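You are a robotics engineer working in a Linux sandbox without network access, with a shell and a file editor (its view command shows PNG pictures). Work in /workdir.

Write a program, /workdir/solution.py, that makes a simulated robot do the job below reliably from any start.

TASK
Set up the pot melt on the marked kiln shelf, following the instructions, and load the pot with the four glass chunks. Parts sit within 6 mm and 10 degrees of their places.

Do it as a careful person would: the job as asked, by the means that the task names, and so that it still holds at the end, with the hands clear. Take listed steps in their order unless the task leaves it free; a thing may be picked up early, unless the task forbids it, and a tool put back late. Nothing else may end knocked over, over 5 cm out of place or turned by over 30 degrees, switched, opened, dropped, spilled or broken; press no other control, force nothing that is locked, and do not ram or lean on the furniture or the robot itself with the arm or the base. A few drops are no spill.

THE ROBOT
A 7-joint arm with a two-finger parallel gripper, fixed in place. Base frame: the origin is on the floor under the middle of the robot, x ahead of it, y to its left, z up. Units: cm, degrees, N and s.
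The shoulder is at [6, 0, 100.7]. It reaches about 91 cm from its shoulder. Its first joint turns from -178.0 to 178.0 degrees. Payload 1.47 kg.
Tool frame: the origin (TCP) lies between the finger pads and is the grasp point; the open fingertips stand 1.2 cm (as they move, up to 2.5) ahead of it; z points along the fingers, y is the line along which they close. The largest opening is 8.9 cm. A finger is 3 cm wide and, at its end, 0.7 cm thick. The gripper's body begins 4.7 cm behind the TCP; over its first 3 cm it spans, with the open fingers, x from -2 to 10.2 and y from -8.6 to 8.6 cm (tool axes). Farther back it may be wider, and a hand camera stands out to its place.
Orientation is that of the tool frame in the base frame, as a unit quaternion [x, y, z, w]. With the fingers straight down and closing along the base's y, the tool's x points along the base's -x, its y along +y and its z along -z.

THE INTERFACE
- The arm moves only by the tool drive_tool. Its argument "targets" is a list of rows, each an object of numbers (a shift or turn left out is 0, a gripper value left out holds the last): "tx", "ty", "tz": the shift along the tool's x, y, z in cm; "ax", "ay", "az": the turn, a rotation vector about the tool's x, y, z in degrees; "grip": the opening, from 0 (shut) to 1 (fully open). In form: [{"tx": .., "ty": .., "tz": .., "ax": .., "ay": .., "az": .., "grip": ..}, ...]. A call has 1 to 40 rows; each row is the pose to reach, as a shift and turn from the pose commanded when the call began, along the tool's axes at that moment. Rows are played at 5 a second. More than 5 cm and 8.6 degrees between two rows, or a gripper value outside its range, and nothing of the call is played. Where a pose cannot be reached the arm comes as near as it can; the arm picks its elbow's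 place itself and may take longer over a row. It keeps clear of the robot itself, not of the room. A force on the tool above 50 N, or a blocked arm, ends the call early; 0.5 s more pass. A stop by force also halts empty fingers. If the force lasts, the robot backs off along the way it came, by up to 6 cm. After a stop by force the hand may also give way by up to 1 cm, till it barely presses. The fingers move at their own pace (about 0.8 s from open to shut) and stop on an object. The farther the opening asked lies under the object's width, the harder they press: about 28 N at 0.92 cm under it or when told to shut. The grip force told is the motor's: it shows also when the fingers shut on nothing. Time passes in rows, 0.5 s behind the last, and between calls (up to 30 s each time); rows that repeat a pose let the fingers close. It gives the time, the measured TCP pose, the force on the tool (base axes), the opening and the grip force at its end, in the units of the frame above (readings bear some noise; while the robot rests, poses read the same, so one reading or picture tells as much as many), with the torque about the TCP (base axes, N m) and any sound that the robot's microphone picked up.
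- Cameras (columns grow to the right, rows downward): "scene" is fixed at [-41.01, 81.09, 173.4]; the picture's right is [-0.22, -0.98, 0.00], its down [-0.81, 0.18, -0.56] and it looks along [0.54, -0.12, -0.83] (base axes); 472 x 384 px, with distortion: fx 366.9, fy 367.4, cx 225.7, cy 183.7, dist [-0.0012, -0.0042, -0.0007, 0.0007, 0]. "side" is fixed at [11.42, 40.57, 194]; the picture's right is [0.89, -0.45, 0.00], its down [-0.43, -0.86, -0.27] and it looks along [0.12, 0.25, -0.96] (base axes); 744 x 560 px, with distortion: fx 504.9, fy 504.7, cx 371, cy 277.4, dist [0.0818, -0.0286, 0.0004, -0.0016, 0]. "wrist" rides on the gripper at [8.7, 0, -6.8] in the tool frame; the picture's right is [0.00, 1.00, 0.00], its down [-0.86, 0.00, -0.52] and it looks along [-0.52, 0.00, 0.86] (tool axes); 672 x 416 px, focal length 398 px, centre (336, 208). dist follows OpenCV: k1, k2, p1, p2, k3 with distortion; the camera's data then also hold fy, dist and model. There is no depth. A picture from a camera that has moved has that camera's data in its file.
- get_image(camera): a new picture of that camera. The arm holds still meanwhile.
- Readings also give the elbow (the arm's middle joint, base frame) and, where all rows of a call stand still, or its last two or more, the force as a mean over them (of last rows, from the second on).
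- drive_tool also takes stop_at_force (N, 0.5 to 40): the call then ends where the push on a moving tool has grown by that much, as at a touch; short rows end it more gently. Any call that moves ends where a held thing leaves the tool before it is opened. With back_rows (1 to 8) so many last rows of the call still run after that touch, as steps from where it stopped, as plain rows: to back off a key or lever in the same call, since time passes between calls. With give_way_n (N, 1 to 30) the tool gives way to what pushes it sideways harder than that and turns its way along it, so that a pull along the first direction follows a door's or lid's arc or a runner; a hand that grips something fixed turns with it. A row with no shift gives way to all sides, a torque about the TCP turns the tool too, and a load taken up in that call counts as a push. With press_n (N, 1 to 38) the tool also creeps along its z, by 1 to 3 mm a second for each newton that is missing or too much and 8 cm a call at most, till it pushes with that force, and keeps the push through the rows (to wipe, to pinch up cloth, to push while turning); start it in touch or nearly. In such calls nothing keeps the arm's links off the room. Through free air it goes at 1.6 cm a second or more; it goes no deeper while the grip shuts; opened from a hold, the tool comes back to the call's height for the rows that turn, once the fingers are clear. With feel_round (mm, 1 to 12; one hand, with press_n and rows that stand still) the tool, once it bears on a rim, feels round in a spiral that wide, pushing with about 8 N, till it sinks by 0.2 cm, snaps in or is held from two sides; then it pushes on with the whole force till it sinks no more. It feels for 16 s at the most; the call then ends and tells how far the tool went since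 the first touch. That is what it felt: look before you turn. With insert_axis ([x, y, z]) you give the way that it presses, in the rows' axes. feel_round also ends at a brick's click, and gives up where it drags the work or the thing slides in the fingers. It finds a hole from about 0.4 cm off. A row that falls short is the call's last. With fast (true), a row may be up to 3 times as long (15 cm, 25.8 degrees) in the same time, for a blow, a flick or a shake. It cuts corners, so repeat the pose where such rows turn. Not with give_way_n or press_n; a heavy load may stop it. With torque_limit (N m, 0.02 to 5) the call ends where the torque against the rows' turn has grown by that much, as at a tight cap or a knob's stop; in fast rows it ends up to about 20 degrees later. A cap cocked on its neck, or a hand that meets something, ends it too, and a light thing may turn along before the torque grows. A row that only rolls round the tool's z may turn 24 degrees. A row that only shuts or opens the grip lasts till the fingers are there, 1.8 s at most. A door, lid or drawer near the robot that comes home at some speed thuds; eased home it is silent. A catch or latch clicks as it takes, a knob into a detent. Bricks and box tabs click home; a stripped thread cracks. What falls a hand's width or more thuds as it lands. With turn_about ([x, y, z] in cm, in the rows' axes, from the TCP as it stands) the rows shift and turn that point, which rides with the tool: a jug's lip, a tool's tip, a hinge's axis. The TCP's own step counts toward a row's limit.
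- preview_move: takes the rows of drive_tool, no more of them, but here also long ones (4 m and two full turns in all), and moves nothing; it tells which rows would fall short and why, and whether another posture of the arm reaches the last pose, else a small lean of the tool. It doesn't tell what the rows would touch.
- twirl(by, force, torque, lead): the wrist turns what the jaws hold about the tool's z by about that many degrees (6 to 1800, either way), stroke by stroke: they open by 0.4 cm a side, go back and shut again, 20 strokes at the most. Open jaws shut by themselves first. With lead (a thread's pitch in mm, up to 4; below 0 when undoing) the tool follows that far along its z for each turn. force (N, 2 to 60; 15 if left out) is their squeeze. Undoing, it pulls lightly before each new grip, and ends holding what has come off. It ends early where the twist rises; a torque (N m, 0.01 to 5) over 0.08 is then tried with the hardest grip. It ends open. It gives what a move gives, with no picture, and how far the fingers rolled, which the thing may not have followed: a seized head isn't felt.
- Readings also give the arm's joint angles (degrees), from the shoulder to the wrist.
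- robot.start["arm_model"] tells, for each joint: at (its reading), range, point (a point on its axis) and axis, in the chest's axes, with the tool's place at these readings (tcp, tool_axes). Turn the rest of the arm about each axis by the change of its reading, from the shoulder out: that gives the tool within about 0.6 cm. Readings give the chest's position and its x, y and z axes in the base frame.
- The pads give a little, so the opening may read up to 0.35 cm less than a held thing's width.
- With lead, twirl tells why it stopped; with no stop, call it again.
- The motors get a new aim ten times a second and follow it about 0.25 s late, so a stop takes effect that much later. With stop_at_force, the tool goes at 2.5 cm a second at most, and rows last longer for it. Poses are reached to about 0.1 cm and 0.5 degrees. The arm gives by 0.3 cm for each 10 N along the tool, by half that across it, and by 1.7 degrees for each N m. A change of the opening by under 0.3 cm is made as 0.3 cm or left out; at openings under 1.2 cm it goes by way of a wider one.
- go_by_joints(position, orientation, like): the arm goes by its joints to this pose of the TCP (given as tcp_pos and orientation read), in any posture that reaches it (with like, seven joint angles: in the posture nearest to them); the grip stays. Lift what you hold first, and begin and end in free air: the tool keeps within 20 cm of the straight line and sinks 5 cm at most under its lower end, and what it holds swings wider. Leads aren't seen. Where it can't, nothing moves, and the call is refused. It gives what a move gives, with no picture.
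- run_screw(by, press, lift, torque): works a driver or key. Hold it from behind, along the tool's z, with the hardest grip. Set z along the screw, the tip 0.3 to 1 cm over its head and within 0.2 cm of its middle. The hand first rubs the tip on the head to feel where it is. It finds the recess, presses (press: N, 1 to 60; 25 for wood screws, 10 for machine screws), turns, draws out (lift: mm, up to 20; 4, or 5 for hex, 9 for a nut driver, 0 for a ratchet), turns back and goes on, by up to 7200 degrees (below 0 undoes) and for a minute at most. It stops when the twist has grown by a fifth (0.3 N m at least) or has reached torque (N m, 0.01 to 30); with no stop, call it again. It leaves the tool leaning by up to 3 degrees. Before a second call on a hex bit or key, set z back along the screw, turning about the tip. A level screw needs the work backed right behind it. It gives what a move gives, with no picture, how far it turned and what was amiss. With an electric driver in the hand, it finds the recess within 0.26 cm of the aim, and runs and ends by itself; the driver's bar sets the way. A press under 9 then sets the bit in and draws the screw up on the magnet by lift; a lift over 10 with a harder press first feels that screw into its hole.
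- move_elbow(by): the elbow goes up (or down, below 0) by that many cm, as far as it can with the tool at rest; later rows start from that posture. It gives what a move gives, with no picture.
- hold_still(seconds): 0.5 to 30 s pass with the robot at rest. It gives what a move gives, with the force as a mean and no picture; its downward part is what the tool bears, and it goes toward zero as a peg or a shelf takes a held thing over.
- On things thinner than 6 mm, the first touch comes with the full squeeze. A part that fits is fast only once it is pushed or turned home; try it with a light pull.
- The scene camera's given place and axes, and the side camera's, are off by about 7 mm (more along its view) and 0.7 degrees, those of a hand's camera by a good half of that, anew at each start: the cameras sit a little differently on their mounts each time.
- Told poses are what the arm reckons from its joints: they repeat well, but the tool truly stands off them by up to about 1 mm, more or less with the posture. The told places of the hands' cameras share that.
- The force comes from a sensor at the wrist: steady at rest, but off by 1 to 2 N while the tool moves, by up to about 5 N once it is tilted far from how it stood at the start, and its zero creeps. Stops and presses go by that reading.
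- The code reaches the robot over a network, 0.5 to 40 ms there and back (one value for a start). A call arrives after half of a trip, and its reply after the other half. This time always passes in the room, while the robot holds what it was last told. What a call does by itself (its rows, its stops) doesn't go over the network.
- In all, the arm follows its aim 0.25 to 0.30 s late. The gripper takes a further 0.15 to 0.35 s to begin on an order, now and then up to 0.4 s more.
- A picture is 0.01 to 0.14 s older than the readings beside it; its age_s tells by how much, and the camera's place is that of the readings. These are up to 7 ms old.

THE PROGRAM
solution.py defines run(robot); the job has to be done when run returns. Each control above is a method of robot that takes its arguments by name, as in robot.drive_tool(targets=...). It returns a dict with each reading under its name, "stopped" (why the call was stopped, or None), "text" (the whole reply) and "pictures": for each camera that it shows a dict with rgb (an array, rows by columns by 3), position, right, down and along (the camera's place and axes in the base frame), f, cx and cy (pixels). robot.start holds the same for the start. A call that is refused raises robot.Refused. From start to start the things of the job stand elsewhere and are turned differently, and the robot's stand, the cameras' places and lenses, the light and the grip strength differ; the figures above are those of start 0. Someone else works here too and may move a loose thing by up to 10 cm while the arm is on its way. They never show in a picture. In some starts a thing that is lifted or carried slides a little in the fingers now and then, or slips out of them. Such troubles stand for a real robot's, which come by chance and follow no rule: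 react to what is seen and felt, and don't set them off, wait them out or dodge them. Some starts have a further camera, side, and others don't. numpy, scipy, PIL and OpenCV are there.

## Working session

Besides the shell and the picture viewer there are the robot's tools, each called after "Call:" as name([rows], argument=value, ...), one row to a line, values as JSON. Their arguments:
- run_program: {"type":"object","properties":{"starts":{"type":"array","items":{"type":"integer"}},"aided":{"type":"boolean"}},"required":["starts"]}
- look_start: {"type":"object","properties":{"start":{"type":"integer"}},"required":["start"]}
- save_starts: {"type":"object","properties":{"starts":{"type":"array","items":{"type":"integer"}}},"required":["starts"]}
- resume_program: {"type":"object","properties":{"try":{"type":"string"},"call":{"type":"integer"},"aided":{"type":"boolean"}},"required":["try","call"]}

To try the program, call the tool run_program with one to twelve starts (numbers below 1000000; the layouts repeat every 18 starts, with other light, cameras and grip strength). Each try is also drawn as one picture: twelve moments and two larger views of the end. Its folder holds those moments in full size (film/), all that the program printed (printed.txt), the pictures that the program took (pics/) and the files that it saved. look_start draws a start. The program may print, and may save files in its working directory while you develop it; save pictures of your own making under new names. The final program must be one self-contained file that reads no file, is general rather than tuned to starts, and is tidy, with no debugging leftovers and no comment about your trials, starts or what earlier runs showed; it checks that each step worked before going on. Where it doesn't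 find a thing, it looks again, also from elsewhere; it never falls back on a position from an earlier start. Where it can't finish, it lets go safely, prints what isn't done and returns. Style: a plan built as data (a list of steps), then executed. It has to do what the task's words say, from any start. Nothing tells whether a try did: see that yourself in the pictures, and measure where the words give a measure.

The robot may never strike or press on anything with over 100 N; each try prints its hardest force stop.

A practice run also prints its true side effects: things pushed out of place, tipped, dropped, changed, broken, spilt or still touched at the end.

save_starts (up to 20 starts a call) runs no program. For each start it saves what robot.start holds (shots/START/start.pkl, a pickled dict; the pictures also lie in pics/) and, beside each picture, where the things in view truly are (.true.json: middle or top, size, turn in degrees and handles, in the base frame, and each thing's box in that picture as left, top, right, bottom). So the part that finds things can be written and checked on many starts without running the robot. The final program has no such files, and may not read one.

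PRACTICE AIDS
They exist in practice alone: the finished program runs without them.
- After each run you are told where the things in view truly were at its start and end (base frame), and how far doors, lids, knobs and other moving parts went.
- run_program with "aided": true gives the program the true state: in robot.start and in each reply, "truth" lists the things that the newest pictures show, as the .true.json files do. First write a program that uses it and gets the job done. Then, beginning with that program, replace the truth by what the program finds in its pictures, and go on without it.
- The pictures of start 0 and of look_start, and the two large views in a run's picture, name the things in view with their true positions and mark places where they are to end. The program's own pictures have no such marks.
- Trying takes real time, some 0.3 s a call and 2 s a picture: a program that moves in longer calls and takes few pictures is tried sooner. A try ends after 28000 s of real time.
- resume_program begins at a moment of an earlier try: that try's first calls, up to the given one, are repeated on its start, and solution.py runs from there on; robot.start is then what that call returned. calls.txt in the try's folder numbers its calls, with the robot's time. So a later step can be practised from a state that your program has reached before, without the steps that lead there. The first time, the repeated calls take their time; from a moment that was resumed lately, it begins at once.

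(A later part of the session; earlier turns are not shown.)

```bash
cd /workdir && ls && wc -l src/*.py dev/* && cat src/a_shapes.py
```

```text
dev
pics
runs
shots
solution.py
src
start0
  270 src/a_shapes.py
  352 src/b_vision.py
  162 src/c_arm.py
  149 src/d_scene.py
  135 src/e_grasp.py
  282 src/f_job.py
   37 dev/base.py
    2 dev/build.sh
   25 dev/colors.py
   48 dev/core0.py
   18 dev/dbg1.py
   12 dev/dbg2.py
   67 dev/dims.py
   38 dev/fing.py
   36 dev/fing2.py
   24 dev/fit_marks.py
   30 dev/fit_marks2.py
   59 dev/hooks.py
   28 dev/lib.py
    0 dev/mounts.pkl
    5 dev/mounts2.pkl
    8 dev/mounts3.pkl
   13 dev/sheet.py
    7 dev/show.py
   21 dev/t_find.py
   25 dev/t_plan.py
 1853 total
"""Sets up a pot melt on the marked kiln shelf and loads the pot with four glass chunks.

Everything is found with the hand camera, by fitting the known shapes of the parts to the edges
in its pictures. Lengths are in cm, angles in degrees, and poses are 4 x 4 matrices.
"""
from dataclasses import dataclass
from functools import lru_cache
from itertools import product

import cv2
import numpy as np
from numpy.linalg import inv, norm
from scipy.spatial import ConvexHull
from scipy.spatial.transform import Rotation


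# ---------------------------------------------------------------------------------------------
# Geometry
# ---------------------------------------------------------------------------------------------

UP = np.array([0.0, 0.0, 1.0])


def pose(at=(0, 0, 0), turn=(0, 0, 0)):
    """The pose with this origin and rotation vector."""
    result = np.eye(4)
    result[:3, :3] = cv2.Rodrigues(np.radians(np.array(turn, float)))[0]
    result[:3, 3] = at
    return result


def spin(angle):
    return pose(turn=(0, 0, angle))


def shifted(frame, by):
    return pose(by) @ frame


def apply(frame, points):
    return np.asarray(points, float) @ frame[:3, :3].T + frame[:3, 3]


def turn_of(frame):
    return Rotation.from_matrix(frame[:3, :3]).as_rotvec(degrees=True)


def bearing(vector):
    return np.degrees(np.arctan2(vector[1], vector[0]))


def heading(angle):
    return np.array([np.cos(np.radians(angle)), np.sin(np.radians(angle)), 0.0])


def angle_between(a, b):
    return np.degrees(np.arccos(np.clip(np.dot(a, b) / (norm(a) * norm(b)), -1, 1)))


def wrap(angle, period=360.0):
    return (angle + period / 2) % period - period / 2


def box(x, y, z):
    return np.array(list(product(x, y, z)), float)


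def segment(a, b, count):
    """Samples of a straight edge, each a point and a direction."""
    a, b = np.array(a, float), np.array(b, float)
    points = np.linspace(a, b, count + 2)[1:-1]
    return np.c_[points, np.tile((b - a) / norm(b - a), (count, 1))]


def rectangle(x, y, z, counts):
    corners = [(x[0], y[0], z), (x[1], y[0], z), (x[1], y[1], z), (x[0], y[1], z)]
    return np.vstack([segment(corners[i - 1], corners[i], counts[(i + 1) % 2]) for i in range(4)])


def circle(radius, z, count):
    a = np.arange(count) * 2 * np.pi / count
    return np.c_[radius * np.cos(a), radius * np.sin(a), np.full(count, z),
                 -np.sin(a), np.cos(a), np.zeros(count)]


def staves(section, count=24):
    """A round wall with this section of (radius, z) points, as convex pieces."""
    step = 360 / count
    return [np.array([r * heading(step * (i + side)) + z * UP
                      for r, z in section for side in (-0.6, 0.6)]) for i in range(count)]


class Shape:
    """A body made of convex solids, with samples of its edges and of its inside."""

    def __init__(self, solids, edges=np.zeros((0, 6)), inside=np.zeros((0, 3)), drawn=False, middle=None):
        self.corners = np.vstack(solids)
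        self.edges, self.inside, self.drawn = edges, inside, drawn
        self.cloud = np.vstack([self.corners, edges[:, :3], inside])
        self.size = np.ptp(self.corners, axis=0)
        self.middle = self.corners.min(0) + self.size / 2 if middle is None else np.array(middle)
        self.radius = norm(self.corners - self.middle, axis=1).max()
        faces = [np.unique(ConvexHull(s).equations.round(4), axis=0) for s in solids]
        most = max(map(len, faces))
        self.planes = np.array([np.pad(f, ((0, most - len(f)), (0, 0)), "edge") for f in faces])

    def _heights(self, points):
        return np.tensordot(points, self.planes[..., :3], (-1, -1)) + self.planes[..., 3]

    def distance(self, points):
        """How far the points lie outside, at least; negative for those within."""
        return self._heights(points).max(-1).min(-1)

    def hides(self, eye, points):
        """Which points the body hides from the eye; those on its surface that face the eye are seen."""
        a, b = self._heights(eye) + 0.04, self._heights(points) + 0.04
        crossing = a / np.where(np.abs(a - b) < 1e-9, 1e-9, a - b)
        enters = np.where(a - b > -1e-9, crossing, 0).max(-1)
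        leaves = np.where(a - b > -1e-9, 1, crossing).min(-1)
        return (np.maximum(enters, 0) < np.minimum(leaves, 1)).any(-1)


# ---------------------------------------------------------------------------------------------
# The parts. Each frame has its origin in the middle of the foot; notch and bar run along x.
# ---------------------------------------------------------------------------------------------

SHELF_TOP, NOTCH_FLOOR, BAR_SIDE = 1.4, 4.2, 1.2
POT_FOOT, POT_FLOOR = 0.6, 1.2  # the pot's narrow foot goes down between the bars
POST_X, POST_Y = 7.2, 2.9
SIDES = (-1, 1)

SLAB = [box((-9.5, 9.5), (-9.5, 9.5), (0, SHELF_TOP))]
SHELF = Shape(SLAB, rectangle((-9.47, 9.47), (-9.47, 9.47), SHELF_TOP - 0.05, (36, 36)),
              box(np.linspace(-9, 9, 13), np.linspace(-9, 9, 13), (SHELF_TOP,)))
CIRCLE = Shape(SLAB, circle(5.36, SHELF_TOP, 36), drawn=True)
MARKS = Shape(SLAB, np.vstack([circle(5.36, SHELF_TOP, 48)] + [
    rectangle(i * POST_X + np.array([-1.413, 1.413]), j * POST_Y + np.array([-1.413, 1.413]),
              SHELF_TOP, (5, 5)) for i, j in product(SIDES, SIDES)]), drawn=True)

RING = Shape(staves([(5.0, 0), (5.2, 0), (5.0, 2.2), (5.2, 2.2)]),
             np.vstack([circle(r, z, 48) for r in (4.99, 5.19) for z in (0, 2.19)]),
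             np.vstack([circle(5.1, z, 24)[:, :3] for z in (0.7, 1.4)]))

POST = Shape([box((-1.28, 1.28), (-1.28, 1.28), (0, 4.17))]
             + [box((-1.28, 1.28), (0.71 * s, 1.28 * s), (3, 4.88)) for s in SIDES],
             np.vstack([rectangle((-1.28, 1.28), (0.71 * s, 1.28 * s), 4.88, (8, 2)) for s in SIDES]
                       + [rectangle((-1.28, 1.28), (-0.71, 0.71), 4.17, (6, 4)),
                          rectangle((-1.28, 1.28), (-1.28, 1.28), 0, (6, 6))]
                       + [segment((1.28 * i, 1.28 * j, 0), (1.28 * i, 1.28 * j, 4.88), 9)
                          for i, j in product(SIDES, SIDES)]),
             box((-0.9, 0, 0.9), (-0.9, 0.9), (0.5, 1.8, 3.1, 4.4)))

BAR = Shape([box((-9, 9), (-0.59, 0.59), (0.01, 1.19))],
            np.vstack([rectangle((-8.98, 8.98), (-0.585, 0.585), z, (30, 5)) for z in (0.02, 1.17)]),
            box(np.linspace(-8.6, 8.6, 24), (0,), (0.6,)))

BAR_ENDS, PAST_BAR_ENDS = (Shape([BAR.corners], np.vstack(edges)) for edges in (
    [rectangle((7.9 * s, 8.98 * s), (-0.585, 0.585), z, (3, 6))[6:] for s in SIDES for z in (0.02, 1.17)],
    [segment((9.3 * s, y, z), (10.5 * s, y, z), 5) for s in SIDES for y in (-0.585, 0.585) for z in (0.02, 1.17)]))

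POT = Shape(staves([(3.62, POT_FOOT), (4.2, POT_FOOT), (4.55, 5.6), (5.0, 5.6)])
            + [np.vstack([circle(r, z, 8)[:, :3] for z in (bottom, POT_FLOOR)])
               for r, bottom in ((4.0, POT_FOOT), (2.1, 0))],
            np.vstack([circle(5.0, 5.6, 64), circle(4.55, 5.6, 32), circle(4.19, 0.68, 48),
                       circle(3.73, POT_FLOOR, 32), circle(0.67, POT_FLOOR, 12)]),
            np.vstack([circle(3.51 + 0.186 * z, z, 24)[:, :3] for z in (2.2, 3.2, 4.4)]))

CHUNK = Shape([np.vstack([box((-1.05, 1.05), (-1.05, 1.05), (0, 1.1)),
                          box((-0.6, 0.6), (-0.6, 0.6), (1.95,))])],
              np.vstack([rectangle((-h, h), (-h, h), z, (n, n))
                         for h, z, n in ((1.05, 0, 5), (1.05, 1.1, 7), (0.6, 1.95, 2))]
                        + [segment((1.05 * i, 1.05 * j, 0), (1.05 * i, 1.05 * j, 1.1), 2)
                           for i, j in product(SIDES, SIDES)]),
              box((-0.7, 0, 0.7), (-0.7, 0, 0.7), (0.5, 1.2)))

SOCKET_BOXES = [((-1.75, 1.75), (-1.95, 0.25), (9.1, 12.9)), ((-4.2, 4.2), (0.3, 1.1), (6.8, 15.2)),
                ((-4.95, 4.95), (1.2, 8.0), (0, 15.9))]
SOCKET = Shape([box(*b) for b in SOCKET_BOXES],
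               np.vstack([rectangle(x, y, level, (12, 4)) for x, y, z in SOCKET_BOXES for level in z]
                         + [segment((side, y[0], z[0]), (side, y[0], z[1]), 8)
                            for x, y, z in SOCKET_BOXES for side in x]),
               box((-1.1, 0, 1.1), (-1.4, -0.6), (10, 11, 12)), middle=(0, -1, 11))


@dataclass(frozen=True)
class Kind:
    """A sort of part. Its colour is told by logarithms of ratios, against those of the bench."""
    name: str
    shape: Shape
    count: int
    period: float     # it looks alike again after this turn; 0 where it is round
    width: float      # between the jaws
    redness: tuple    # range of log(red / green)
    sallowness: tuple  # range of log(green / blue) - log(red / green), which shadows don't change
    darkness: float = 0.0  # if given, its brightness is at most this share of its surroundings'


KINDS = {kind.name: kind for kind in (
    Kind("pot", POT, 1, 0, 0.8, (0.42, 1.4), (-0.9, 0.0)),
    Kind("ring", RING, 1, 0, 0.5, (-0.15, 0.3), (-0.2, 0.1), 0.75),
    Kind("post", POST, 4, 180, 2.6, (-0.02, 0.32), (0.09, 0.35)),
    Kind("bar", BAR, 2, 180, 1.2, (-0.05, 0.2), (0.035, 0.135)),
    Kind("yellow chunk", CHUNK, 1, 90, 2.2, (-0.1, 0.6), (0.5, 3.0)),
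    Kind("green chunk", CHUNK, 1, 90, 2.2, (-1.3, -0.12), (0.5, 3.0)),
    Kind("blue chunk", CHUNK, 1, 90, 2.2, (-1.3, -0.12), (-1.2, 0.1)),
    Kind("white chunk", CHUNK, 1, 90, 2.2, (-0.08, 0.2), (0.02, 0.125)),
)}
KILN_SOCKET = Kind("socket", SOCKET, 1, 360, 0, (-0.3, 0.3), (-0.3, 0.3), 0.45)


@dataclass(eq=False)
class Part:
    kind: Kind
    pose: np.ndarray
    score: float = 0.0
    sightings: int = 0
    step: object = None  # the step of the plan in which it was put in its place

    @property
    def middle(self):
        return apply(self.pose, self.kind.shape.middle)

    @property
    def body(self):
        return self.kind.shape, self.pose


# ---------------------------------------------------------------------------------------------
# The hand, in the tool frame
# ---------------------------------------------------------------------------------------------

FULL_OPENING = 8.9
CAMERA = pose((8.65, 0, -6.735), (0, -31.15, 0)) @ spin(90)


def fingertip(opening):
    """How far the fingertips stand ahead of the TCP."""
    return np.sqrt(5.8 ** 2 - (opening / 2 - 0.8) ** 2) - 3.27


@lru_cache(maxsize=64)
def _hand(opening):
    tip, inner = fingertip(opening), opening / 2
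    seen_tip = np.sqrt(5.517 ** 2 - (inner - 0.908) ** 2) - 3.241
    solids = [box((-2.7, 2.7), (-5.2, 5.2), (-14, -4.7)), box((-4, 4), (-4.5, 4.5), (-30, -11)),
              box((-6, -2), (-1.9, 1.9), (-13, -8)), box((2, 9), (-0.7, 0.7), (-13, -8)),
              apply(CAMERA, box((-1.4, 1.4), (-1.4, 1.4), (-2.8, -0.3)))]
    edges = []
    for s in SIDES:
        pad, back, step = s * inner, s * (inner + 0.69), s * (inner + 1.4)
        solids += [box((-1.6, 1.6), (pad, back), (tip - 3.8, tip)),
                   box((-1.0, 1.0), (pad, step), (tip - 3.8, tip - 1.05)),
                   np.vstack([box((-1.6, 1.6), (pad, step), (tip - 3.4,)),
                              box((-1.6, 1.6), (pad, s * (inner + 2.6)), (tip - 5.3,)),
                              box((-0.8, 0.8), (pad, s * (5.4 + 0.77 * inner)), (-7, -3.3 - 0.4 * inner))])]
        edges += [segment((1.594, s * (inner + 0.25), seen_tip), (1.594, back, seen_tip), 5),
                  segment((1.594, back, seen_tip), (1.594, back, seen_tip - 1), 6),
                  segment((0.778, step, seen_tip - 0.9), (0.778, step, seen_tip - 2.3), 8),
                  segment((1.3, pad + 0.015 * s, seen_tip + 0.13), (-1.3, pad + 0.015 * s, seen_tip + 0.13), 8),
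                  segment((-1.466, pad + 0.015 * s, seen_tip - 0.3), (-1.466, pad + 0.015 * s, seen_tip - 2), 6)]
    return Shape(solids, np.vstack(edges)), Shape(solids[5:])


def hand(opening):
    """The whole hand; its edges are the outline of the fingers as the hand camera sees it."""
    return _hand(round(float(opening), 2))[0]


def fingers(opening):
    return _hand(round(float(opening), 2))[1]
```

```bash
cd /workdir && cat src/b_vision.py
```

```text
# ---------------------------------------------------------------------------------------------
# Pictures
# ---------------------------------------------------------------------------------------------

def sample(image, pixels):
    flat = np.asarray(pixels, np.float32).reshape(len(pixels), -1, 2)
    values = cv2.remap(image, flat, None, cv2.INTER_LINEAR, borderMode=cv2.BORDER_CONSTANT)
    return values.reshape(np.shape(pixels)[:-1] + image.shape[2:])


def blur(image, sigma):
    return cv2.GaussianBlur(image, (0, 0), sigma)


def within(values, bounds, soft):
    return np.clip(np.minimum(values - bounds[0], bounds[1] - values) / soft + 0.5, 0, 1)


class Optics:
    """What is learnt about the hand camera: how it sits, and what colour it gives the bench."""

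    def __init__(self):
        self.mount = np.eye(4)
        self.bench_colour = np.zeros(2, np.float32)


class View:
    """One picture of the hand camera."""

    def __init__(self, picture, opening, optics):
        self.optics, self.opening = optics, opening
        self.focal, self.centre = picture["f"], np.array([picture["cx"], picture["cy"]]) - 0.5
        axes = np.c_[picture["right"], picture["down"], picture["along"]]
        self.told = pose(picture["position"], Rotation.from_matrix(axes).as_rotvec(degrees=True))
        self.tool = self.told @ inv(CAMERA)
        rgb = np.asarray(picture["rgb"], np.float32)[..., :3]
        self.size = np.array(rgb.shape[1::-1])
        red, green, blue = cv2.split(blur(rgb, 0.7))
        self.signal = np.dstack([(red + green + blue) / 3, 1.5 * (red - green), 1.5 * (green - blue)])
        self.colour = -np.diff(np.log(blur(rgb, 1.4) + 10), axis=2)
        self._fields, self._tints = {}, {}

    @property
    def camera(self):
        return self.told @ self.optics.mount

    def pixels(self, seen):
        """Where points that are given in the camera's frame lie in the picture."""
        return seen[..., :2] / np.maximum(seen[..., 2:], 0.5) * self.focal + self.centre

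    def project(self, points):
        return self.pixels(apply(inv(self.camera), points))

    def on_level(self, pixels, z):
        """The points at height z that these pixels show."""
        camera = self.camera
        rays = np.c_[(pixels - self.centre) / self.focal, np.ones(len(pixels))] @ camera[:3, :3].T
        return camera[:3, 3] + rays * ((z - camera[2, 3]) / np.minimum(rays[:, 2:], -1e-3))

    def scale(self, point):
        """Pixels to a cm at that point."""
        return self.focal / norm(point - self.camera[:3, 3])

    def framed(self, pixels):
        return ((pixels > 4) & (pixels < self.size - 5)).all(-1)

    def shows(self, points, bodies=()):
        """Which points lie in the picture, hidden neither by the fingers nor by those bodies."""
        shown = self.framed(self.project(points))
        for shape, frame in [(fingers(self.opening), self.tool), *bodies]:
            if shown.any():
                local = inv(frame)
                shown[shown] = ~shape.hides(apply(local, self.camera[:3, 3]), apply(local, points[shown]))
        return shown

    def edges_of(self, shape, frame, bodies=()):
        return shape.edges[self.shows(apply(frame, shape.edges[:, :3]), [(shape, frame), *bodies])]

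    def outline(self, seen_as, edges):
        """Pixels and unit normals of the edges of a shape with that pose in the camera's frame."""
        points = apply(seen_as, edges[:, :3])
        pixels = self.pixels(points)
        along = self.pixels(points + 0.05 * edges[:, 3:] @ seen_as[:3, :3].T) - pixels
        return pixels, along[:, ::-1] * (-1, 1) / (norm(along, axis=1, keepdims=True) + 1e-9)

    def field(self, sigma):
        """The direction of the picture's edges as cosine and sine of the doubled angle."""
        if sigma not in self._fields:
            light = blur(self.signal[..., 0], 2)[..., None] + 20
            dx, dy = (cv2.Sobel(self.signal, cv2.CV_32F, *d, scale=1 / 8) / light for d in ((1, 0), (0, 1)))
            xx, yy, xy = (blur(p.sum(2), sigma) for p in (dx * dx, dy * dy, dx * dy))
            self._fields[sigma] = np.dstack([xx - yy, 2 * xy]) / (xx + yy + 0.0005 / sigma)[..., None]
        return self._fields[sigma]

    def tint(self, kind):
        """How well each pixel's colour fits that kind of part, from 0 to 1."""
        if kind.name not in self._tints:
            red, yellow = cv2.split(self.colour - self.optics.bench_colour)
            fit = within(red, kind.redness, 0.05) * within(yellow - red, kind.sallowness, 0.025)
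            if kind.darkness:
                light = blur(self.signal[..., 0], 1) + 10
                around = cv2.morphologyEx(light, cv2.MORPH_CLOSE, np.ones((81, 81), np.uint8))
                fit *= within(light / around, (-1, kind.darkness), 0.2)
            self._tints[kind.name] = fit.astype(np.float32)
        return self._tints[kind.name]

    def agreement(self, shape, frame, bodies=(), shifts=np.zeros((1, 3)), sigma=1.0):
        """How well the picture's edges follow the shape at each shift, and how many were asked."""
        edges = self.edges_of(shape, frame, bodies)
        if len(edges) < 8:
            return np.zeros(len(shifts)), 0
        nx, ny = self.outline(inv(self.camera) @ frame, edges)[1].T
        found = sample(self.field(sigma), self.project(apply(frame, edges[:, :3]) + shifts[:, None]))
        return (found[..., 0] * (nx * nx - ny * ny) + found[..., 1] * 2 * nx * ny).mean(1), len(edges)

    def coloured(self, kind, frame, bodies=(), shifts=np.zeros((1, 3))):
        """The share of the part that shows its colour at each shift, and the share that is in view."""
        points = apply(frame, kind.shape.inside)
        shown = self.shows(points, bodies)
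        if not shown.any():
            return np.zeros(len(shifts)), 0.0
        return sample(self.tint(kind), self.project(points[shown] + shifts[:, None])).mean(1), shown.mean()

    def match(self, seen_as, edges, reach, drawn):
        """The nearest clear edge (or drawn line) across each edge sample: pixel, normal, weight."""
        pixels, normals = self.outline(seen_as, edges)
        steps = np.arange(-reach - 2.5, reach + 2.6, 0.5)
        across = pixels[:, None] + steps[:, None] * normals[:, None]
        along = normals[:, None, ::-1] * (-1, 1)
        profile = sum(sample(self.signal, across + k * along) for k in (-1.5, 0, 1.5)) / 3
        light = profile[..., 0]
        if drawn:
            strength = (light[:, 8:] + light[:, :-8]) / 2 - light[:, 4:-4]
            strength -= 0.15 * np.abs(light[:, 8:] - light[:, :-8])
        else:
            strength = norm(profile[:, 5:-3] - profile[:, 3:-5], axis=2)
        strength /= light.mean(1, keepdims=True) + 20
        before, here, after, steps = strength[:, :-2], strength[:, 1:-1], strength[:, 2:], steps[5:-5]
        peaks = np.where((here > before) & (here >= after), np.maximum(here, 0), 0)
        best = np.arange(len(edges)), np.argmax(np.sqrt(peaks) * np.exp(-(steps / reach) ** 2), axis=1)
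        bend = np.minimum(before[best] - 2 * here[best] + after[best], -1e-9)
        offset = steps[best[1]] + 0.25 * np.clip((before[best] - after[best]) / bend, -1, 1)
        weight = np.clip((peaks[best] - 0.015) / 0.05, 0, 1)
        weight *= self.framed(across[:, 4]) & self.framed(across[:, -5])
        return pixels + offset[:, None] * normals, normals, weight


# ---------------------------------------------------------------------------------------------
# Fitting and finding
# ---------------------------------------------------------------------------------------------

def adjust(sights, poses, spread, reaches):
    """Finds the numbers x, about 0 by that spread, for which the edges lie best on the pictures.

    A sight is (view, edges, drawn), and poses(x) gives each one's pose in its camera's frame.
    """
    x, firmness = np.zeros(len(spread)), np.diag(1 / np.square(spread))
    for reach in reaches:
        matches = [view.match(seen_as, edges, reach, drawn) if len(edges) else None
                   for (view, edges, drawn), seen_as in zip(sights, poses(x))]
        if not any(matches):
            break

        def misses(values):
            return np.concatenate([((view.pixels(apply(seen_as, edges[:, :3])) - m[0]) * m[1]).sum(1)
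                                   for (view, edges, _), seen_as, m in zip(sights, poses(values), matches) if m])

        trust, miss = np.concatenate([m[2] for m in matches if m]), misses(x)
        slopes = np.array([(misses(x + 1e-3 * unit) - miss) / 1e-3 for unit in np.eye(len(x))]).T
        change = np.zeros(len(x))
        for _ in range(6):
            weighted = slopes.T * trust / (1 + ((miss + slopes @ change) / (0.3 * reach)) ** 2)
            change = -np.linalg.solve(weighted @ slopes + firmness, weighted @ miss + firmness @ x)
        x = x + change
    return x


STANDING = (1.0, 1.0, 0.002, 0.01, 0.01, 10.0)
LOOSE = (1.0, 1.0, 1.0, 10.0, 10.0, 10.0)


def fit(views, shape, frame, spread=STANDING, bodies=(), axes=np.eye(4), slack=0.35):
    """The pose near this one at which the shape fits the views best.

    The spread tells how free it is to shift along and to turn about the given axes, and the
    slack how far off its edges may lie to begin with.
    """
    pivot = axes.copy()
    pivot[:3, 3] = apply(frame, shape.middle)
    local, cameras = inv(pivot) @ frame, [inv(view.camera) @ pivot for view in views]
    sights = [(view, view.edges_of(shape, frame, bodies), shape.drawn) for view in views]
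    reach = max(3.0, slack * max(view.scale(pivot[:3, 3]) for view in views))
    last = 4.0 if shape is CHUNK else 2.0
    x = adjust(sights, lambda x: [camera @ pose(x[:3], x[3:]) @ local for camera in cameras],
               spread, np.round(np.geomspace(max(reach, last), last, 4) * 2) / 2)
    return pivot @ pose(x[:3], x[3:]) @ local


def locate(views, kind, frame, bodies=()):
    """Fits a part that rests on something level. A bar is also slid along till its ends fit."""
    frame = fit(views, kind.shape, frame, bodies=bodies)
    if kind.shape is BAR:
        steps = np.arange(-3, 3.01, 0.1)
        shifts, scores = steps[:, None] * frame[:3, 0], -0.3 * np.abs(steps)
        for view, (shape, sign) in product(views, ((BAR_ENDS, 1), (PAST_BAR_ENDS, -1))):
            agreement, asked = view.agreement(shape, frame, bodies, shifts)
            scores += sign * asked * np.maximum(agreement, 0)
        frame = fit(views, BAR, shifted(frame, shifts[np.argmax(scores)]), bodies=bodies, slack=0.15)
    return frame


def judge(view, kind, frame, bodies=(), least=0.4):
    """How well the view bears out such a part there, from 0 to 1; None if it shows too little."""
    colour, shown = view.coloured(kind, frame, bodies)
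    coarse = kind.shape is CHUNK and view.scale(frame[:3, 3]) > 14
    edges, asked = view.agreement(kind.shape, frame, bodies, sigma=2.5 if coarse else 1.0)
    if shown < least or not asked:
        return None
    return float(max(edges[0], 0) * min(1.0, colour[0] / 0.7))


def rate(views, kind, frame, bodies=()):
    """The mean judgement of the views that show the place, and their number."""
    scores = [s for s in (judge(view, kind, frame, bodies) for view in views) if s is not None]
    return (float(np.mean(scores)) if scores else 0.0), len(scores)


def in_fingers(view, kind, last, bodies):
    """The pose of a held part, and how well it is seen. It may have sunk and swung between the pads."""
    shape = kind.shape
    pads = pose(apply(view.tool, (0, 0, 1.7)), (0, 0, bearing(view.tool[:3, 1]) - 90))
    sinks = np.arange(-0.2, 2.3, 0.1)[:, None] * -UP
    guesses = []
    for swing in range(-24, 25, 4):
        frame = pads @ pose(turn=(0, swing, 0)) @ inv(pads) @ last
        scores = view.agreement(shape, frame, bodies, sinks, 2.5)[0] - 0.006 * abs(swing)
        guesses.append((scores.max(), shifted(frame, sinks[np.argmax(scores)])))
    starts = [last] + [frame for _, frame in sorted(guesses, key=lambda g: -g[0])[:2]]
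    spread = (0.03, 0.01, 0.1, 0.1, 0.3, 0.1) if kind.period else (0.3, 0.1, 0.3, 2, 2, 0.01)
    frames = [fit([view], shape, frame, spread, bodies, pads, 0.2) for frame in starts]
    scores = [judge(view, kind, frame, bodies, 0.15) or 0.0 for frame in frames]
    merits = [score - 0.012 * gap(last, f)[1] - 0.06 * gap(last, f)[0] for score, f in zip(scores, frames)]
    best = int(np.argmax(merits))
    return (last if shape is BAR else frames[best]), scores[best]


def turns_of(kind):
    step = 3 if kind.shape is BAR else 10
    return [spin(a) for a in np.arange(0, kind.period or step, step)]


def sweep(view, kind, middles, turns, bodies=(), keep=6):
    """Tries a part in these turns with its middle at these points, and gives the best poses."""
    shape, tried = kind.shape, []
    if not len(middles):
        return []
    cells = np.unique(np.floor(middles[:, :2] / 6), axis=0, return_inverse=True)[1].ravel()
    for cell in np.unique(cells):
        points = middles[cells == cell]
        centre = points.mean(0)
        near = [b for b in bodies if norm(apply(b[1], b[0].middle) - centre) < b[0].radius + shape.radius + 8]
        sigma = 2.0 if view.scale(centre) < 16 else 3.5
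        for turn in turns:
            frame = shifted(turn, centre - apply(turn, shape.middle))
            colour, shown = view.coloured(kind, frame, near, points - centre)
            likely = np.flatnonzero(colour > 0.4)
            if shown >= 0.3 and len(likely):
                edges = view.agreement(shape, frame, near, points[likely] - centre, sigma)[0]
                scores = edges * np.minimum(colour[likely] + 0.2, 1)
                best = np.argmax(scores)
                tried.append((scores[best], shifted(frame, points[likely[best]] - centre)))
    chosen = []
    for score, frame in sorted(tried, key=lambda t: -t[0]):
        if score < 0.15 or len(chosen) == keep:
            break
        if all(norm(apply(frame, shape.middle) - apply(f, shape.middle)) > 0.9
               or norm(turn_of(inv(f) @ frame)) > 25 for f in chosen):
            chosen.append(frame)
    return chosen


def likely_middles(view, kind, z, centre=None, radius=np.inf):
    """Points at height z where the middle of such a part may be, judging by colour."""
    if centre is None:
        centre = view.on_level(view.centre[None], z)[0]
    span, step = min(radius, 45), 0.4 if view.scale(centre) < 16 else 0.25
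    offsets = np.arange(-span, span + 0.01, step)
    points = box(centre[0] + offsets, centre[1] + offsets, (z,))
    points = points[norm(points[:, :2] - centre[:2], axis=1) <= radius]
    pixels = view.project(points)
    points, pixels = points[view.framed(pixels)], pixels[view.framed(pixels)]
    if kind.shape is RING or not len(points):
        return points
    tint = blur(view.tint(kind), {POT: 12, SOCKET: 8}.get(kind.shape, 1.5))
    if kind.shape is BAR:
        tint *= norm(view.field(4.0 if view.scale(centre) < 16 else 8.0), axis=2) > 0.6
    return points[sample(tint, pixels) > (0.8 if kind.shape is SOCKET else 0.5)]


def clashes(a, b, depth=0.35):
    """Whether two bodies would have to pass through each other."""
    if norm(apply(a[1], a[0].middle) - apply(b[1], b[0].middle)) > a[0].radius + b[0].radius:
        return False
    if a[0] is b[0] and norm(apply(a[1], a[0].middle) - apply(b[1], b[0].middle)) < 1.0:
        return True
    return any(p[0].distance(apply(inv(p[1]) @ q[1], q[0].cloud)).min() < -depth for p, q in ((a, b), (b, a)))


def find_shelf(view, heights):
    """The shelf's pose by its drawn circle, squares and outline, or None."""
    pixels = box(np.arange(20, view.size[0] - 20, 3), np.arange(20, view.size[1] - 20, 3), (0,))[:, :2]
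    centres = [view.on_level(view.centre[None] * (1, 0.7), z)[0] for z in heights]
    points = np.array([view.on_level(pixels, z + SHELF_TOP) - SHELF_TOP * UP for z in heights])
    roundness = np.array([view.agreement(CIRCLE, pose(c), shifts=p - c, sigma=2.0)[0]
                          for c, p in zip(centres, points)])
    found = []
    for _ in range(8):
        level, best = np.unravel_index(np.argmax(roundness), roundness.shape)
        roundness[:, norm(pixels - pixels[best], axis=1) < 20] = 0
        frame = fit([view], CIRCLE, pose(points[level, best]), (1, 1, 3, 0.01, 0.01, 0.01))
        frame = max((frame @ spin(a) for a in range(0, 180, 3)),
                    key=lambda f: sum(view.agreement(s, f, sigma=2.0)[0][0] for s in (MARKS, SHELF)))
        frame = fit([view], MARKS, frame, (1, 1, 3, 0.01, 0.01, 10))
        (marks, asked), (outline, _) = view.agreement(MARKS, frame), view.agreement(SHELF, frame, sigma=2.0)
        if asked > 0.7 * len(MARKS.edges):
            found.append((min(marks[0], outline[0]), frame))
    score, frame = max(found, key=lambda f: f[0], default=(0, None))
    return frame if score > 0.5 else None


def calibrate(views, shelf, optics):
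    """Finds the camera's true mount from the shelf's marks and the fingers; gives the shelf's pose."""
    sights = [(view, view.edges_of(MARKS, shelf), True) for view in views]
    sights += [(view, hand(view.opening).edges, False) for view in views]
    for reaches in ((22, 16, 10, 6), (6, 4, 3, 2)):
        def state(x):
            return shelf @ pose(x[:3], (0, 0, x[3])), optics.mount @ pose(x[4:7], x[7:])

        def poses(x):
            frame, mount = state(x)
            return [inv(view.told @ mount) @ frame for view in views] + [inv(CAMERA @ mount)] * len(views)

        shelf, optics.mount = state(adjust(sights, poses, [2, 2, 2, 3] + [0.5] * 3 + [0.5] * 3, reaches))
    return shelf


def learn_bench_colour(views, shelf, optics):
    around = apply(shelf, np.vstack([rectangle((-h, h), (-h, h), 0, (40, 40))[:, :3] for h in (11.5, 13)]))
    optics.bench_colour = np.median(np.vstack([
        sample(view.colour, view.project(around))[view.shows(around)] for view in views]), axis=0)
```

```bash
cd /workdir && cat src/c_arm.py src/d_scene.py
```

```text
# ---------------------------------------------------------------------------------------------
# The arm
# ---------------------------------------------------------------------------------------------

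SHOULDER = np.array([6.0, 0.0, 100.7])
FLIP = pose(turn=(180, 0, 0))


class Mishap(Exception):
    """Something went wrong that another attempt may mend."""


def pointing_down(direction, lean=0.0):
    """The tool with its camera on this side and its fingers leaning toward that side."""
    return spin(direction) @ FLIP @ pose(turn=(0, lean, 0))


def azimuth(point):
    return bearing(point - SHOULDER)


def swing_of(tool):
    """The rotation vector that takes the tool's axis from straight down to where it points."""
    axis = np.cross(-UP, tool[:3, 2])
    return axis / max(norm(axis), 1e-9) * angle_between(-UP, tool[:3, 2])


def direction_of(tool):
    return bearing((pose(turn=-swing_of(tool)) @ tool)[:3, 0])


def roll_of(tool):
    """About the angle of the last joint; 0 where the camera points away from the robot."""
    return wrap(azimuth(tool[:3, 3]) - direction_of(tool))


def spare_reach(tool):
    """How far the arm is from being stretched out."""
    flange = tool[:3, 3] - 24.7 * tool[:3, 2]
    inward = np.cross(np.cross(tool[:3, 2], SHOULDER - flange), tool[:3, 2])
    return 64.85 - norm(flange + 7.6 * inward / norm(inward) - SHOULDER)


def way(start, goal, shares, start_roll=None):
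    """Poses on a straight way, rolling round the side on which the last joint has no stop."""
    if start_roll is None:
        start_roll = roll_of(start)
    turn = wrap(azimuth(goal[:3, 3]) - azimuth(start[:3, 3])) - (roll_of(goal) - start_roll)
    first, last = (np.r_[p[:3, 3], swing_of(p)] for p in (start, goal))
    between = [first + share * (last - first) for share in shares]
    return [pose(b[:3], b[3:]) @ pointing_down(direction_of(start) + share * turn)
            for b, share in zip(between, shares)]


def gap(a, b):
    """The distance and the angle between two poses."""
    return norm(a[:3, 3] - b[:3, 3]), norm(turn_of(inv(a) @ b))


def viewpoint(point, distance, roll=0.0, lean=31.0):
    """A tool pose within reach from which the camera looks at the point."""
    across = heading(azimuth(point) - 90)
    for outward in range(0, 45, 3):
        tool = pose(turn=outward * across) @ pointing_down(azimuth(point) - roll, lean)
        tool = shifted(tool, point - apply(tool @ CAMERA, distance * UP))
        if spare_reach(tool) > 2.5:
            break
    return tool


class Arm:
    """Moves the tool to poses in the base frame, and takes pictures."""

    def __init__(self, robot):
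        self.robot, self.optics = robot, Optics()
        self._read(robot.start)

    def _read(self, reply):
        self.pose = pose(reply["tcp_pos"], Rotation.from_quat(reply["orientation"]).as_rotvec(degrees=True))
        self.opening, self.joints = reply["opening"], reply["joint angles"]
        return reply["stopped"]

    def _rows(self, poses):
        steps = [inv(self.pose) @ p for p in poses]
        return [dict(zip(("tx", "ty", "tz", "ax", "ay", "az"), map(float, np.r_[s[:3, 3], turn_of(s)])))
                for s in steps]

    def _way(self, goal, shares):
        roll = self.joints[6] + wrap(roll_of(self.pose) - self.joints[6])
        return way(self.pose, goal, shares, roll)

    def _extent(self, goal):
        poses = self._way(goal, np.linspace(0, 1, 5))
        return np.sum([gap(a, b) for a, b in zip(poses, poses[1:])], axis=0)

    def move(self, goal, opening=None, pace=4.0):
        """Goes straight to the goal through free air, starting and ending gently."""
        distance, angle = self._extent(goal)
        count = int(np.ceil(np.pi / 2 * max(distance / pace, angle / 7.5, 1)))
        if count > 38 or angle > 170:
            self.move(self._way(goal, [0.5])[0], opening, pace)
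            return self.move(goal, opening, pace)
        shares = (1 - np.cos(np.linspace(0, np.pi, count + 1)[1:])) / 2
        rows = self._rows(self._way(goal, shares) + [goal])
        if opening is not None:
            rows = [dict(row, grip=opening / FULL_OPENING) for row in rows]
        stopped = self._read(self.robot.drive_tool(targets=rows))
        if stopped:
            raise Mishap(f"a move was stopped: {stopped}")

    def reach(self, goal, opening=None, pace=4.0):
        """Moves, and checks that the tool got there."""
        for _ in range(2):
            self.move(goal, opening, pace)
            distance, angle = gap(self.pose, goal)
            if distance < 0.6 and angle < 2:
                return
        raise Mishap("the arm fell short of a pose")

    def settle(self, goal):
        """Takes out what the joints' friction leaves of a move."""
        for _ in range(4):
            distance, angle = gap(self.pose, goal)
            if distance < 0.05 and angle < 0.2:
                break
            self.move(goal, pace=1.0)

    def feel(self, goal, step, force):
        """Creeps toward the goal; tells whether a touch ended the move."""
        distance, angle = self._extent(goal)
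        count = int(np.clip(np.ceil(max(distance / step, angle / 4)), 1, 39))
        rows = self._rows(self._way(goal, np.linspace(0, 1, count + 1)[1:]) + [goal])
        return bool(self._read(self.robot.drive_tool(targets=rows, stop_at_force=force)))

    def rise(self, z, pace=3.0):
        if self.pose[2, 3] < z - 0.1:
            self.move(shifted(self.pose, (z - self.pose[2, 3]) * UP), pace=pace)

    def grip(self, opening):
        self._read(self.robot.drive_tool(targets=[{"grip": opening / FULL_OPENING}] * 4))

    def can_pass(self, poses):
        """Asks the robot whether it can go through these poses, one after the other."""
        stations, start = [], self.pose
        for goal in poses:
            stations += way(start, goal, (0.25, 0.5, 0.75, 1)) if gap(start, goal)[1] > 30 else [goal]
            start = goal
        return "would fall short" not in self.robot.preview_move(targets=self._rows(stations))

    def raise_elbow(self):
        """Brings an elbow that has swung out to the side back up; the tool must be in free air."""
        if abs(self.joints[2]) > 40:
            like = [azimuth(self.pose[:3, 3]), 0, 0, 120, 0, 40, roll_of(self.pose)]
            self._read(self.robot.go_by_joints(
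                position=self.pose[:3, 3].tolist(), like=[float(a) for a in like],
                orientation=Rotation.from_matrix(self.pose[:3, :3]).as_quat().tolist()))

    def look(self):
        picture = self.robot.get_image(camera="wrist")["pictures"]["wrist"]
        return View(picture, self.opening, self.optics)


# ---------------------------------------------------------------------------------------------
# What is known of the bench
# ---------------------------------------------------------------------------------------------

CONVINCING = 0.48


class Scene:
    """The shelf and the parts, kept up to date by looking."""

    def __init__(self, arm):
        self.arm, self.shelf, self.parts = arm, None, []

    @property
    def level(self):
        return self.shelf[2, 3]

    def bodies(self, *without):
        return [(SHELF, self.shelf)] + [part.body for part in self.parts if part not in without]

    def of_kind(self, kind):
        return [part for part in self.parts if part.kind is kind]

    def skyline(self, *without):
        """The height of the tallest loose thing."""
        return max(apply(part.pose, part.kind.shape.corners)[:, 2].max()
                   for part in self.parts if part not in without and part.kind is not KILN_SOCKET)

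    def look_at(self, point, distance=36.0, roll=0.0, lean=31.0, opening=FULL_OPENING):
        goal = viewpoint(point, distance, roll, lean)
        self.arm.rise(min(goal[2, 3], self.level + 22))
        self.arm.move(goal, opening)
        if abs(self.arm.opening - opening) > 0.3:
            self.arm.grip(opening)
        return self.arm.look()

    def spot(self, sideways, outward):
        """A point of the bench, so far round the robot and so far out from the shelf's middle."""
        radius = norm((self.shelf[:3, 3] - SHOULDER)[:2])
        direction = heading(azimuth(self.shelf[:3, 3]) + np.degrees(sideways / (radius + 8)))
        return SHOULDER * (1, 1, 0) + (radius + outward) * direction + self.level * UP

    def find_shelf(self):
        """Looks for the shelf, first where the fixed camera is aimed, then to both sides of that."""
        arm, fixed = self.arm, self.arm.robot.start["pictures"]["scene"]
        heights, eye, ray = np.arange(56, 82, 2.5), np.array(fixed["position"]), np.array(fixed["along"])
        first = azimuth(eye + ray * (heights.mean() - eye[2]) / ray[2])
        arm.rise(SHOULDER[2] + 1)
        for lean, offset in product((44, 30), (0, -22, 22, -44)):
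            arm.move(shifted(pointing_down(first + offset, lean), SHOULDER + 44 * heading(first + offset) + 2 * UP))
            arm.raise_elbow()
            shelf = find_shelf(arm.look(), heights)
            if shelf is not None:
                return self.adopt_shelf(shelf)
        raise Mishap("the marked shelf was not found")

    def adopt_shelf(self, shelf):
        """Takes this pose, turned so that its y points away from the robot."""
        outward = (shelf[:3, 3] - SHOULDER)[:2]
        self.shelf = shelf if outward @ shelf[:2, 1] > 0 else shelf @ spin(180)

    def calibrate(self):
        """Looks at the shelf from several sides, which tells its pose and how the camera sits."""
        views = [self.look_at(self.shelf[:3, 3], 40)]
        again = find_shelf(views[0], self.level + np.array([-2.5, 0, 2.5]))
        if again is not None:
            self.adopt_shelf(again)
        for distance, roll, lean, opening in ((28, 0, 25, 4.5), (28, -105, 5, 2.7), (28, 105, 5, 4.5)):
            views.append(self.look_at(apply(self.shelf, SHELF_TOP * UP), distance, roll, lean, opening))
        self.shelf = calibrate(views, self.shelf, self.arm.optics)
        if min(view.agreement(MARKS, self.shelf, sigma=2.0)[0][0] for view in views) < 0.5:
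            raise Mishap("the views of the shelf don't agree")
        learn_bench_colour(views, self.shelf, self.arm.optics)
        return views[:1]

    def candidates(self, views, kind, centre=None, radius=np.inf):
        """Parts of this kind that the views may show standing on the bench, the likeliest first."""
        found, bodies = [], self.bodies()
        for view in views:
            middles = likely_middles(view, kind, self.level + kind.shape.middle[2], centre, radius)
            middles = middles[SHELF.distance(apply(inv(self.shelf), middles * (1, 1, 0) + self.level * UP)) > 0.3]
            for frame in sweep(view, kind, middles, turns_of(kind), bodies, 3 * kind.count + 2):
                frame = fit([view], kind.shape, frame, bodies=bodies)
                frame = locate(views, kind, frame, bodies)
                if not any(clashes((kind.shape, frame), body) for body in bodies):
                    found.append(Part(kind, frame, *rate(views, kind, frame, bodies)))
        return sorted((part for part in found if part.score > CONVINCING), key=lambda part: -part.score)

    def add_missing(self, views, kind, centre=None, radius=np.inf):
        """Adds what the views show of this kind; what only one of them shows gets a second look."""
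        if len(self.of_kind(kind)) == kind.count:
            return
        for part in self.candidates(views, kind, centre, radius)[:4 * kind.count + 4]:
            bodies = self.bodies()
            if len(self.of_kind(kind)) == kind.count or any(clashes(part.body, body) for body in bodies):
                continue
            if part.sightings < 2:
                views.append(self.look_at(part.middle * (1, 1, 0) + self.level * UP, 46, 20, 42))
                part.pose = locate(views, kind, part.pose, bodies)
                part.score, part.sightings = rate(views, kind, part.pose, bodies)
            if part.score > CONVINCING and part.sightings >= 2:
                self.parts.append(part)

    def survey(self, views=()):
        """Looks over the bench until all parts are found."""
        views = list(views)
        rounds = ([(24, 2, 31), (18, 14, 44), (0, 14, 44), (-24, 12, 44), (-24, 0, 31)],
                  [(-34, 4, 35), (-14, -8, 24), (14, -8, 24), (36, 4, 35)],
                  [(38, -8, 24), (30, 14, 44), (0, -12, 20), (-32, -8, 24), (-12, 14, 44)])
        for number, stations in enumerate(rounds):
            views += [self.look_at(self.spot(sideways, outward), 46, 0, lean) for sideways, outward, lean in stations]
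            for kind in list(KINDS.values()) + [KILN_SOCKET] * (number == 0):
                self.add_missing(views, kind)
            if all(len(self.of_kind(kind)) == kind.count for kind in KINDS.values()):
                break

    def confirm(self, part, views):
        """Whether the views show the part about where it is thought to be; corrects its pose."""
        others = self.bodies(part)
        frame = locate(views, part.kind, part.pose, others)
        score, sightings = rate(views, part.kind, frame, others)
        if sightings and score > CONVINCING - 0.1:
            part.pose = frame
            return True
        return False if sightings else None

    def find_again(self, part, views):
        """Searches for a part that is no longer where it was, first around that place."""
        kind, centre = part.kind, part.middle
        self.parts.remove(part)
        self.add_missing(views, kind, centre, 16)
        for roll, lean in ((-40, 22), (40, 40)):
            if len(self.of_kind(kind)) < kind.count:
                views.append(self.look_at(centre * (1, 1, 0) + self.level * UP, 46, roll, lean))
                self.add_missing(views, kind, centre, 30)
        if len(self.of_kind(kind)) < kind.count:
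            self.survey()

    def refresh(self, point):
        """Looks at this place from above, and finds again what has been moved away from it."""
        view = self.look_at(point * (1, 1, 0) + self.level * UP, 40)
        loose = [part for part in self.parts if part.kind is not KILN_SOCKET and part.step is None]
        for part in loose:
            if view.framed(view.project(apply(part.pose, part.kind.shape.corners))).all():
                if self.confirm(part, [view]) is False:
                    print(f"A {part.kind.name} is not where it was; looking for it.")
                    self.find_again(part, [view])
```

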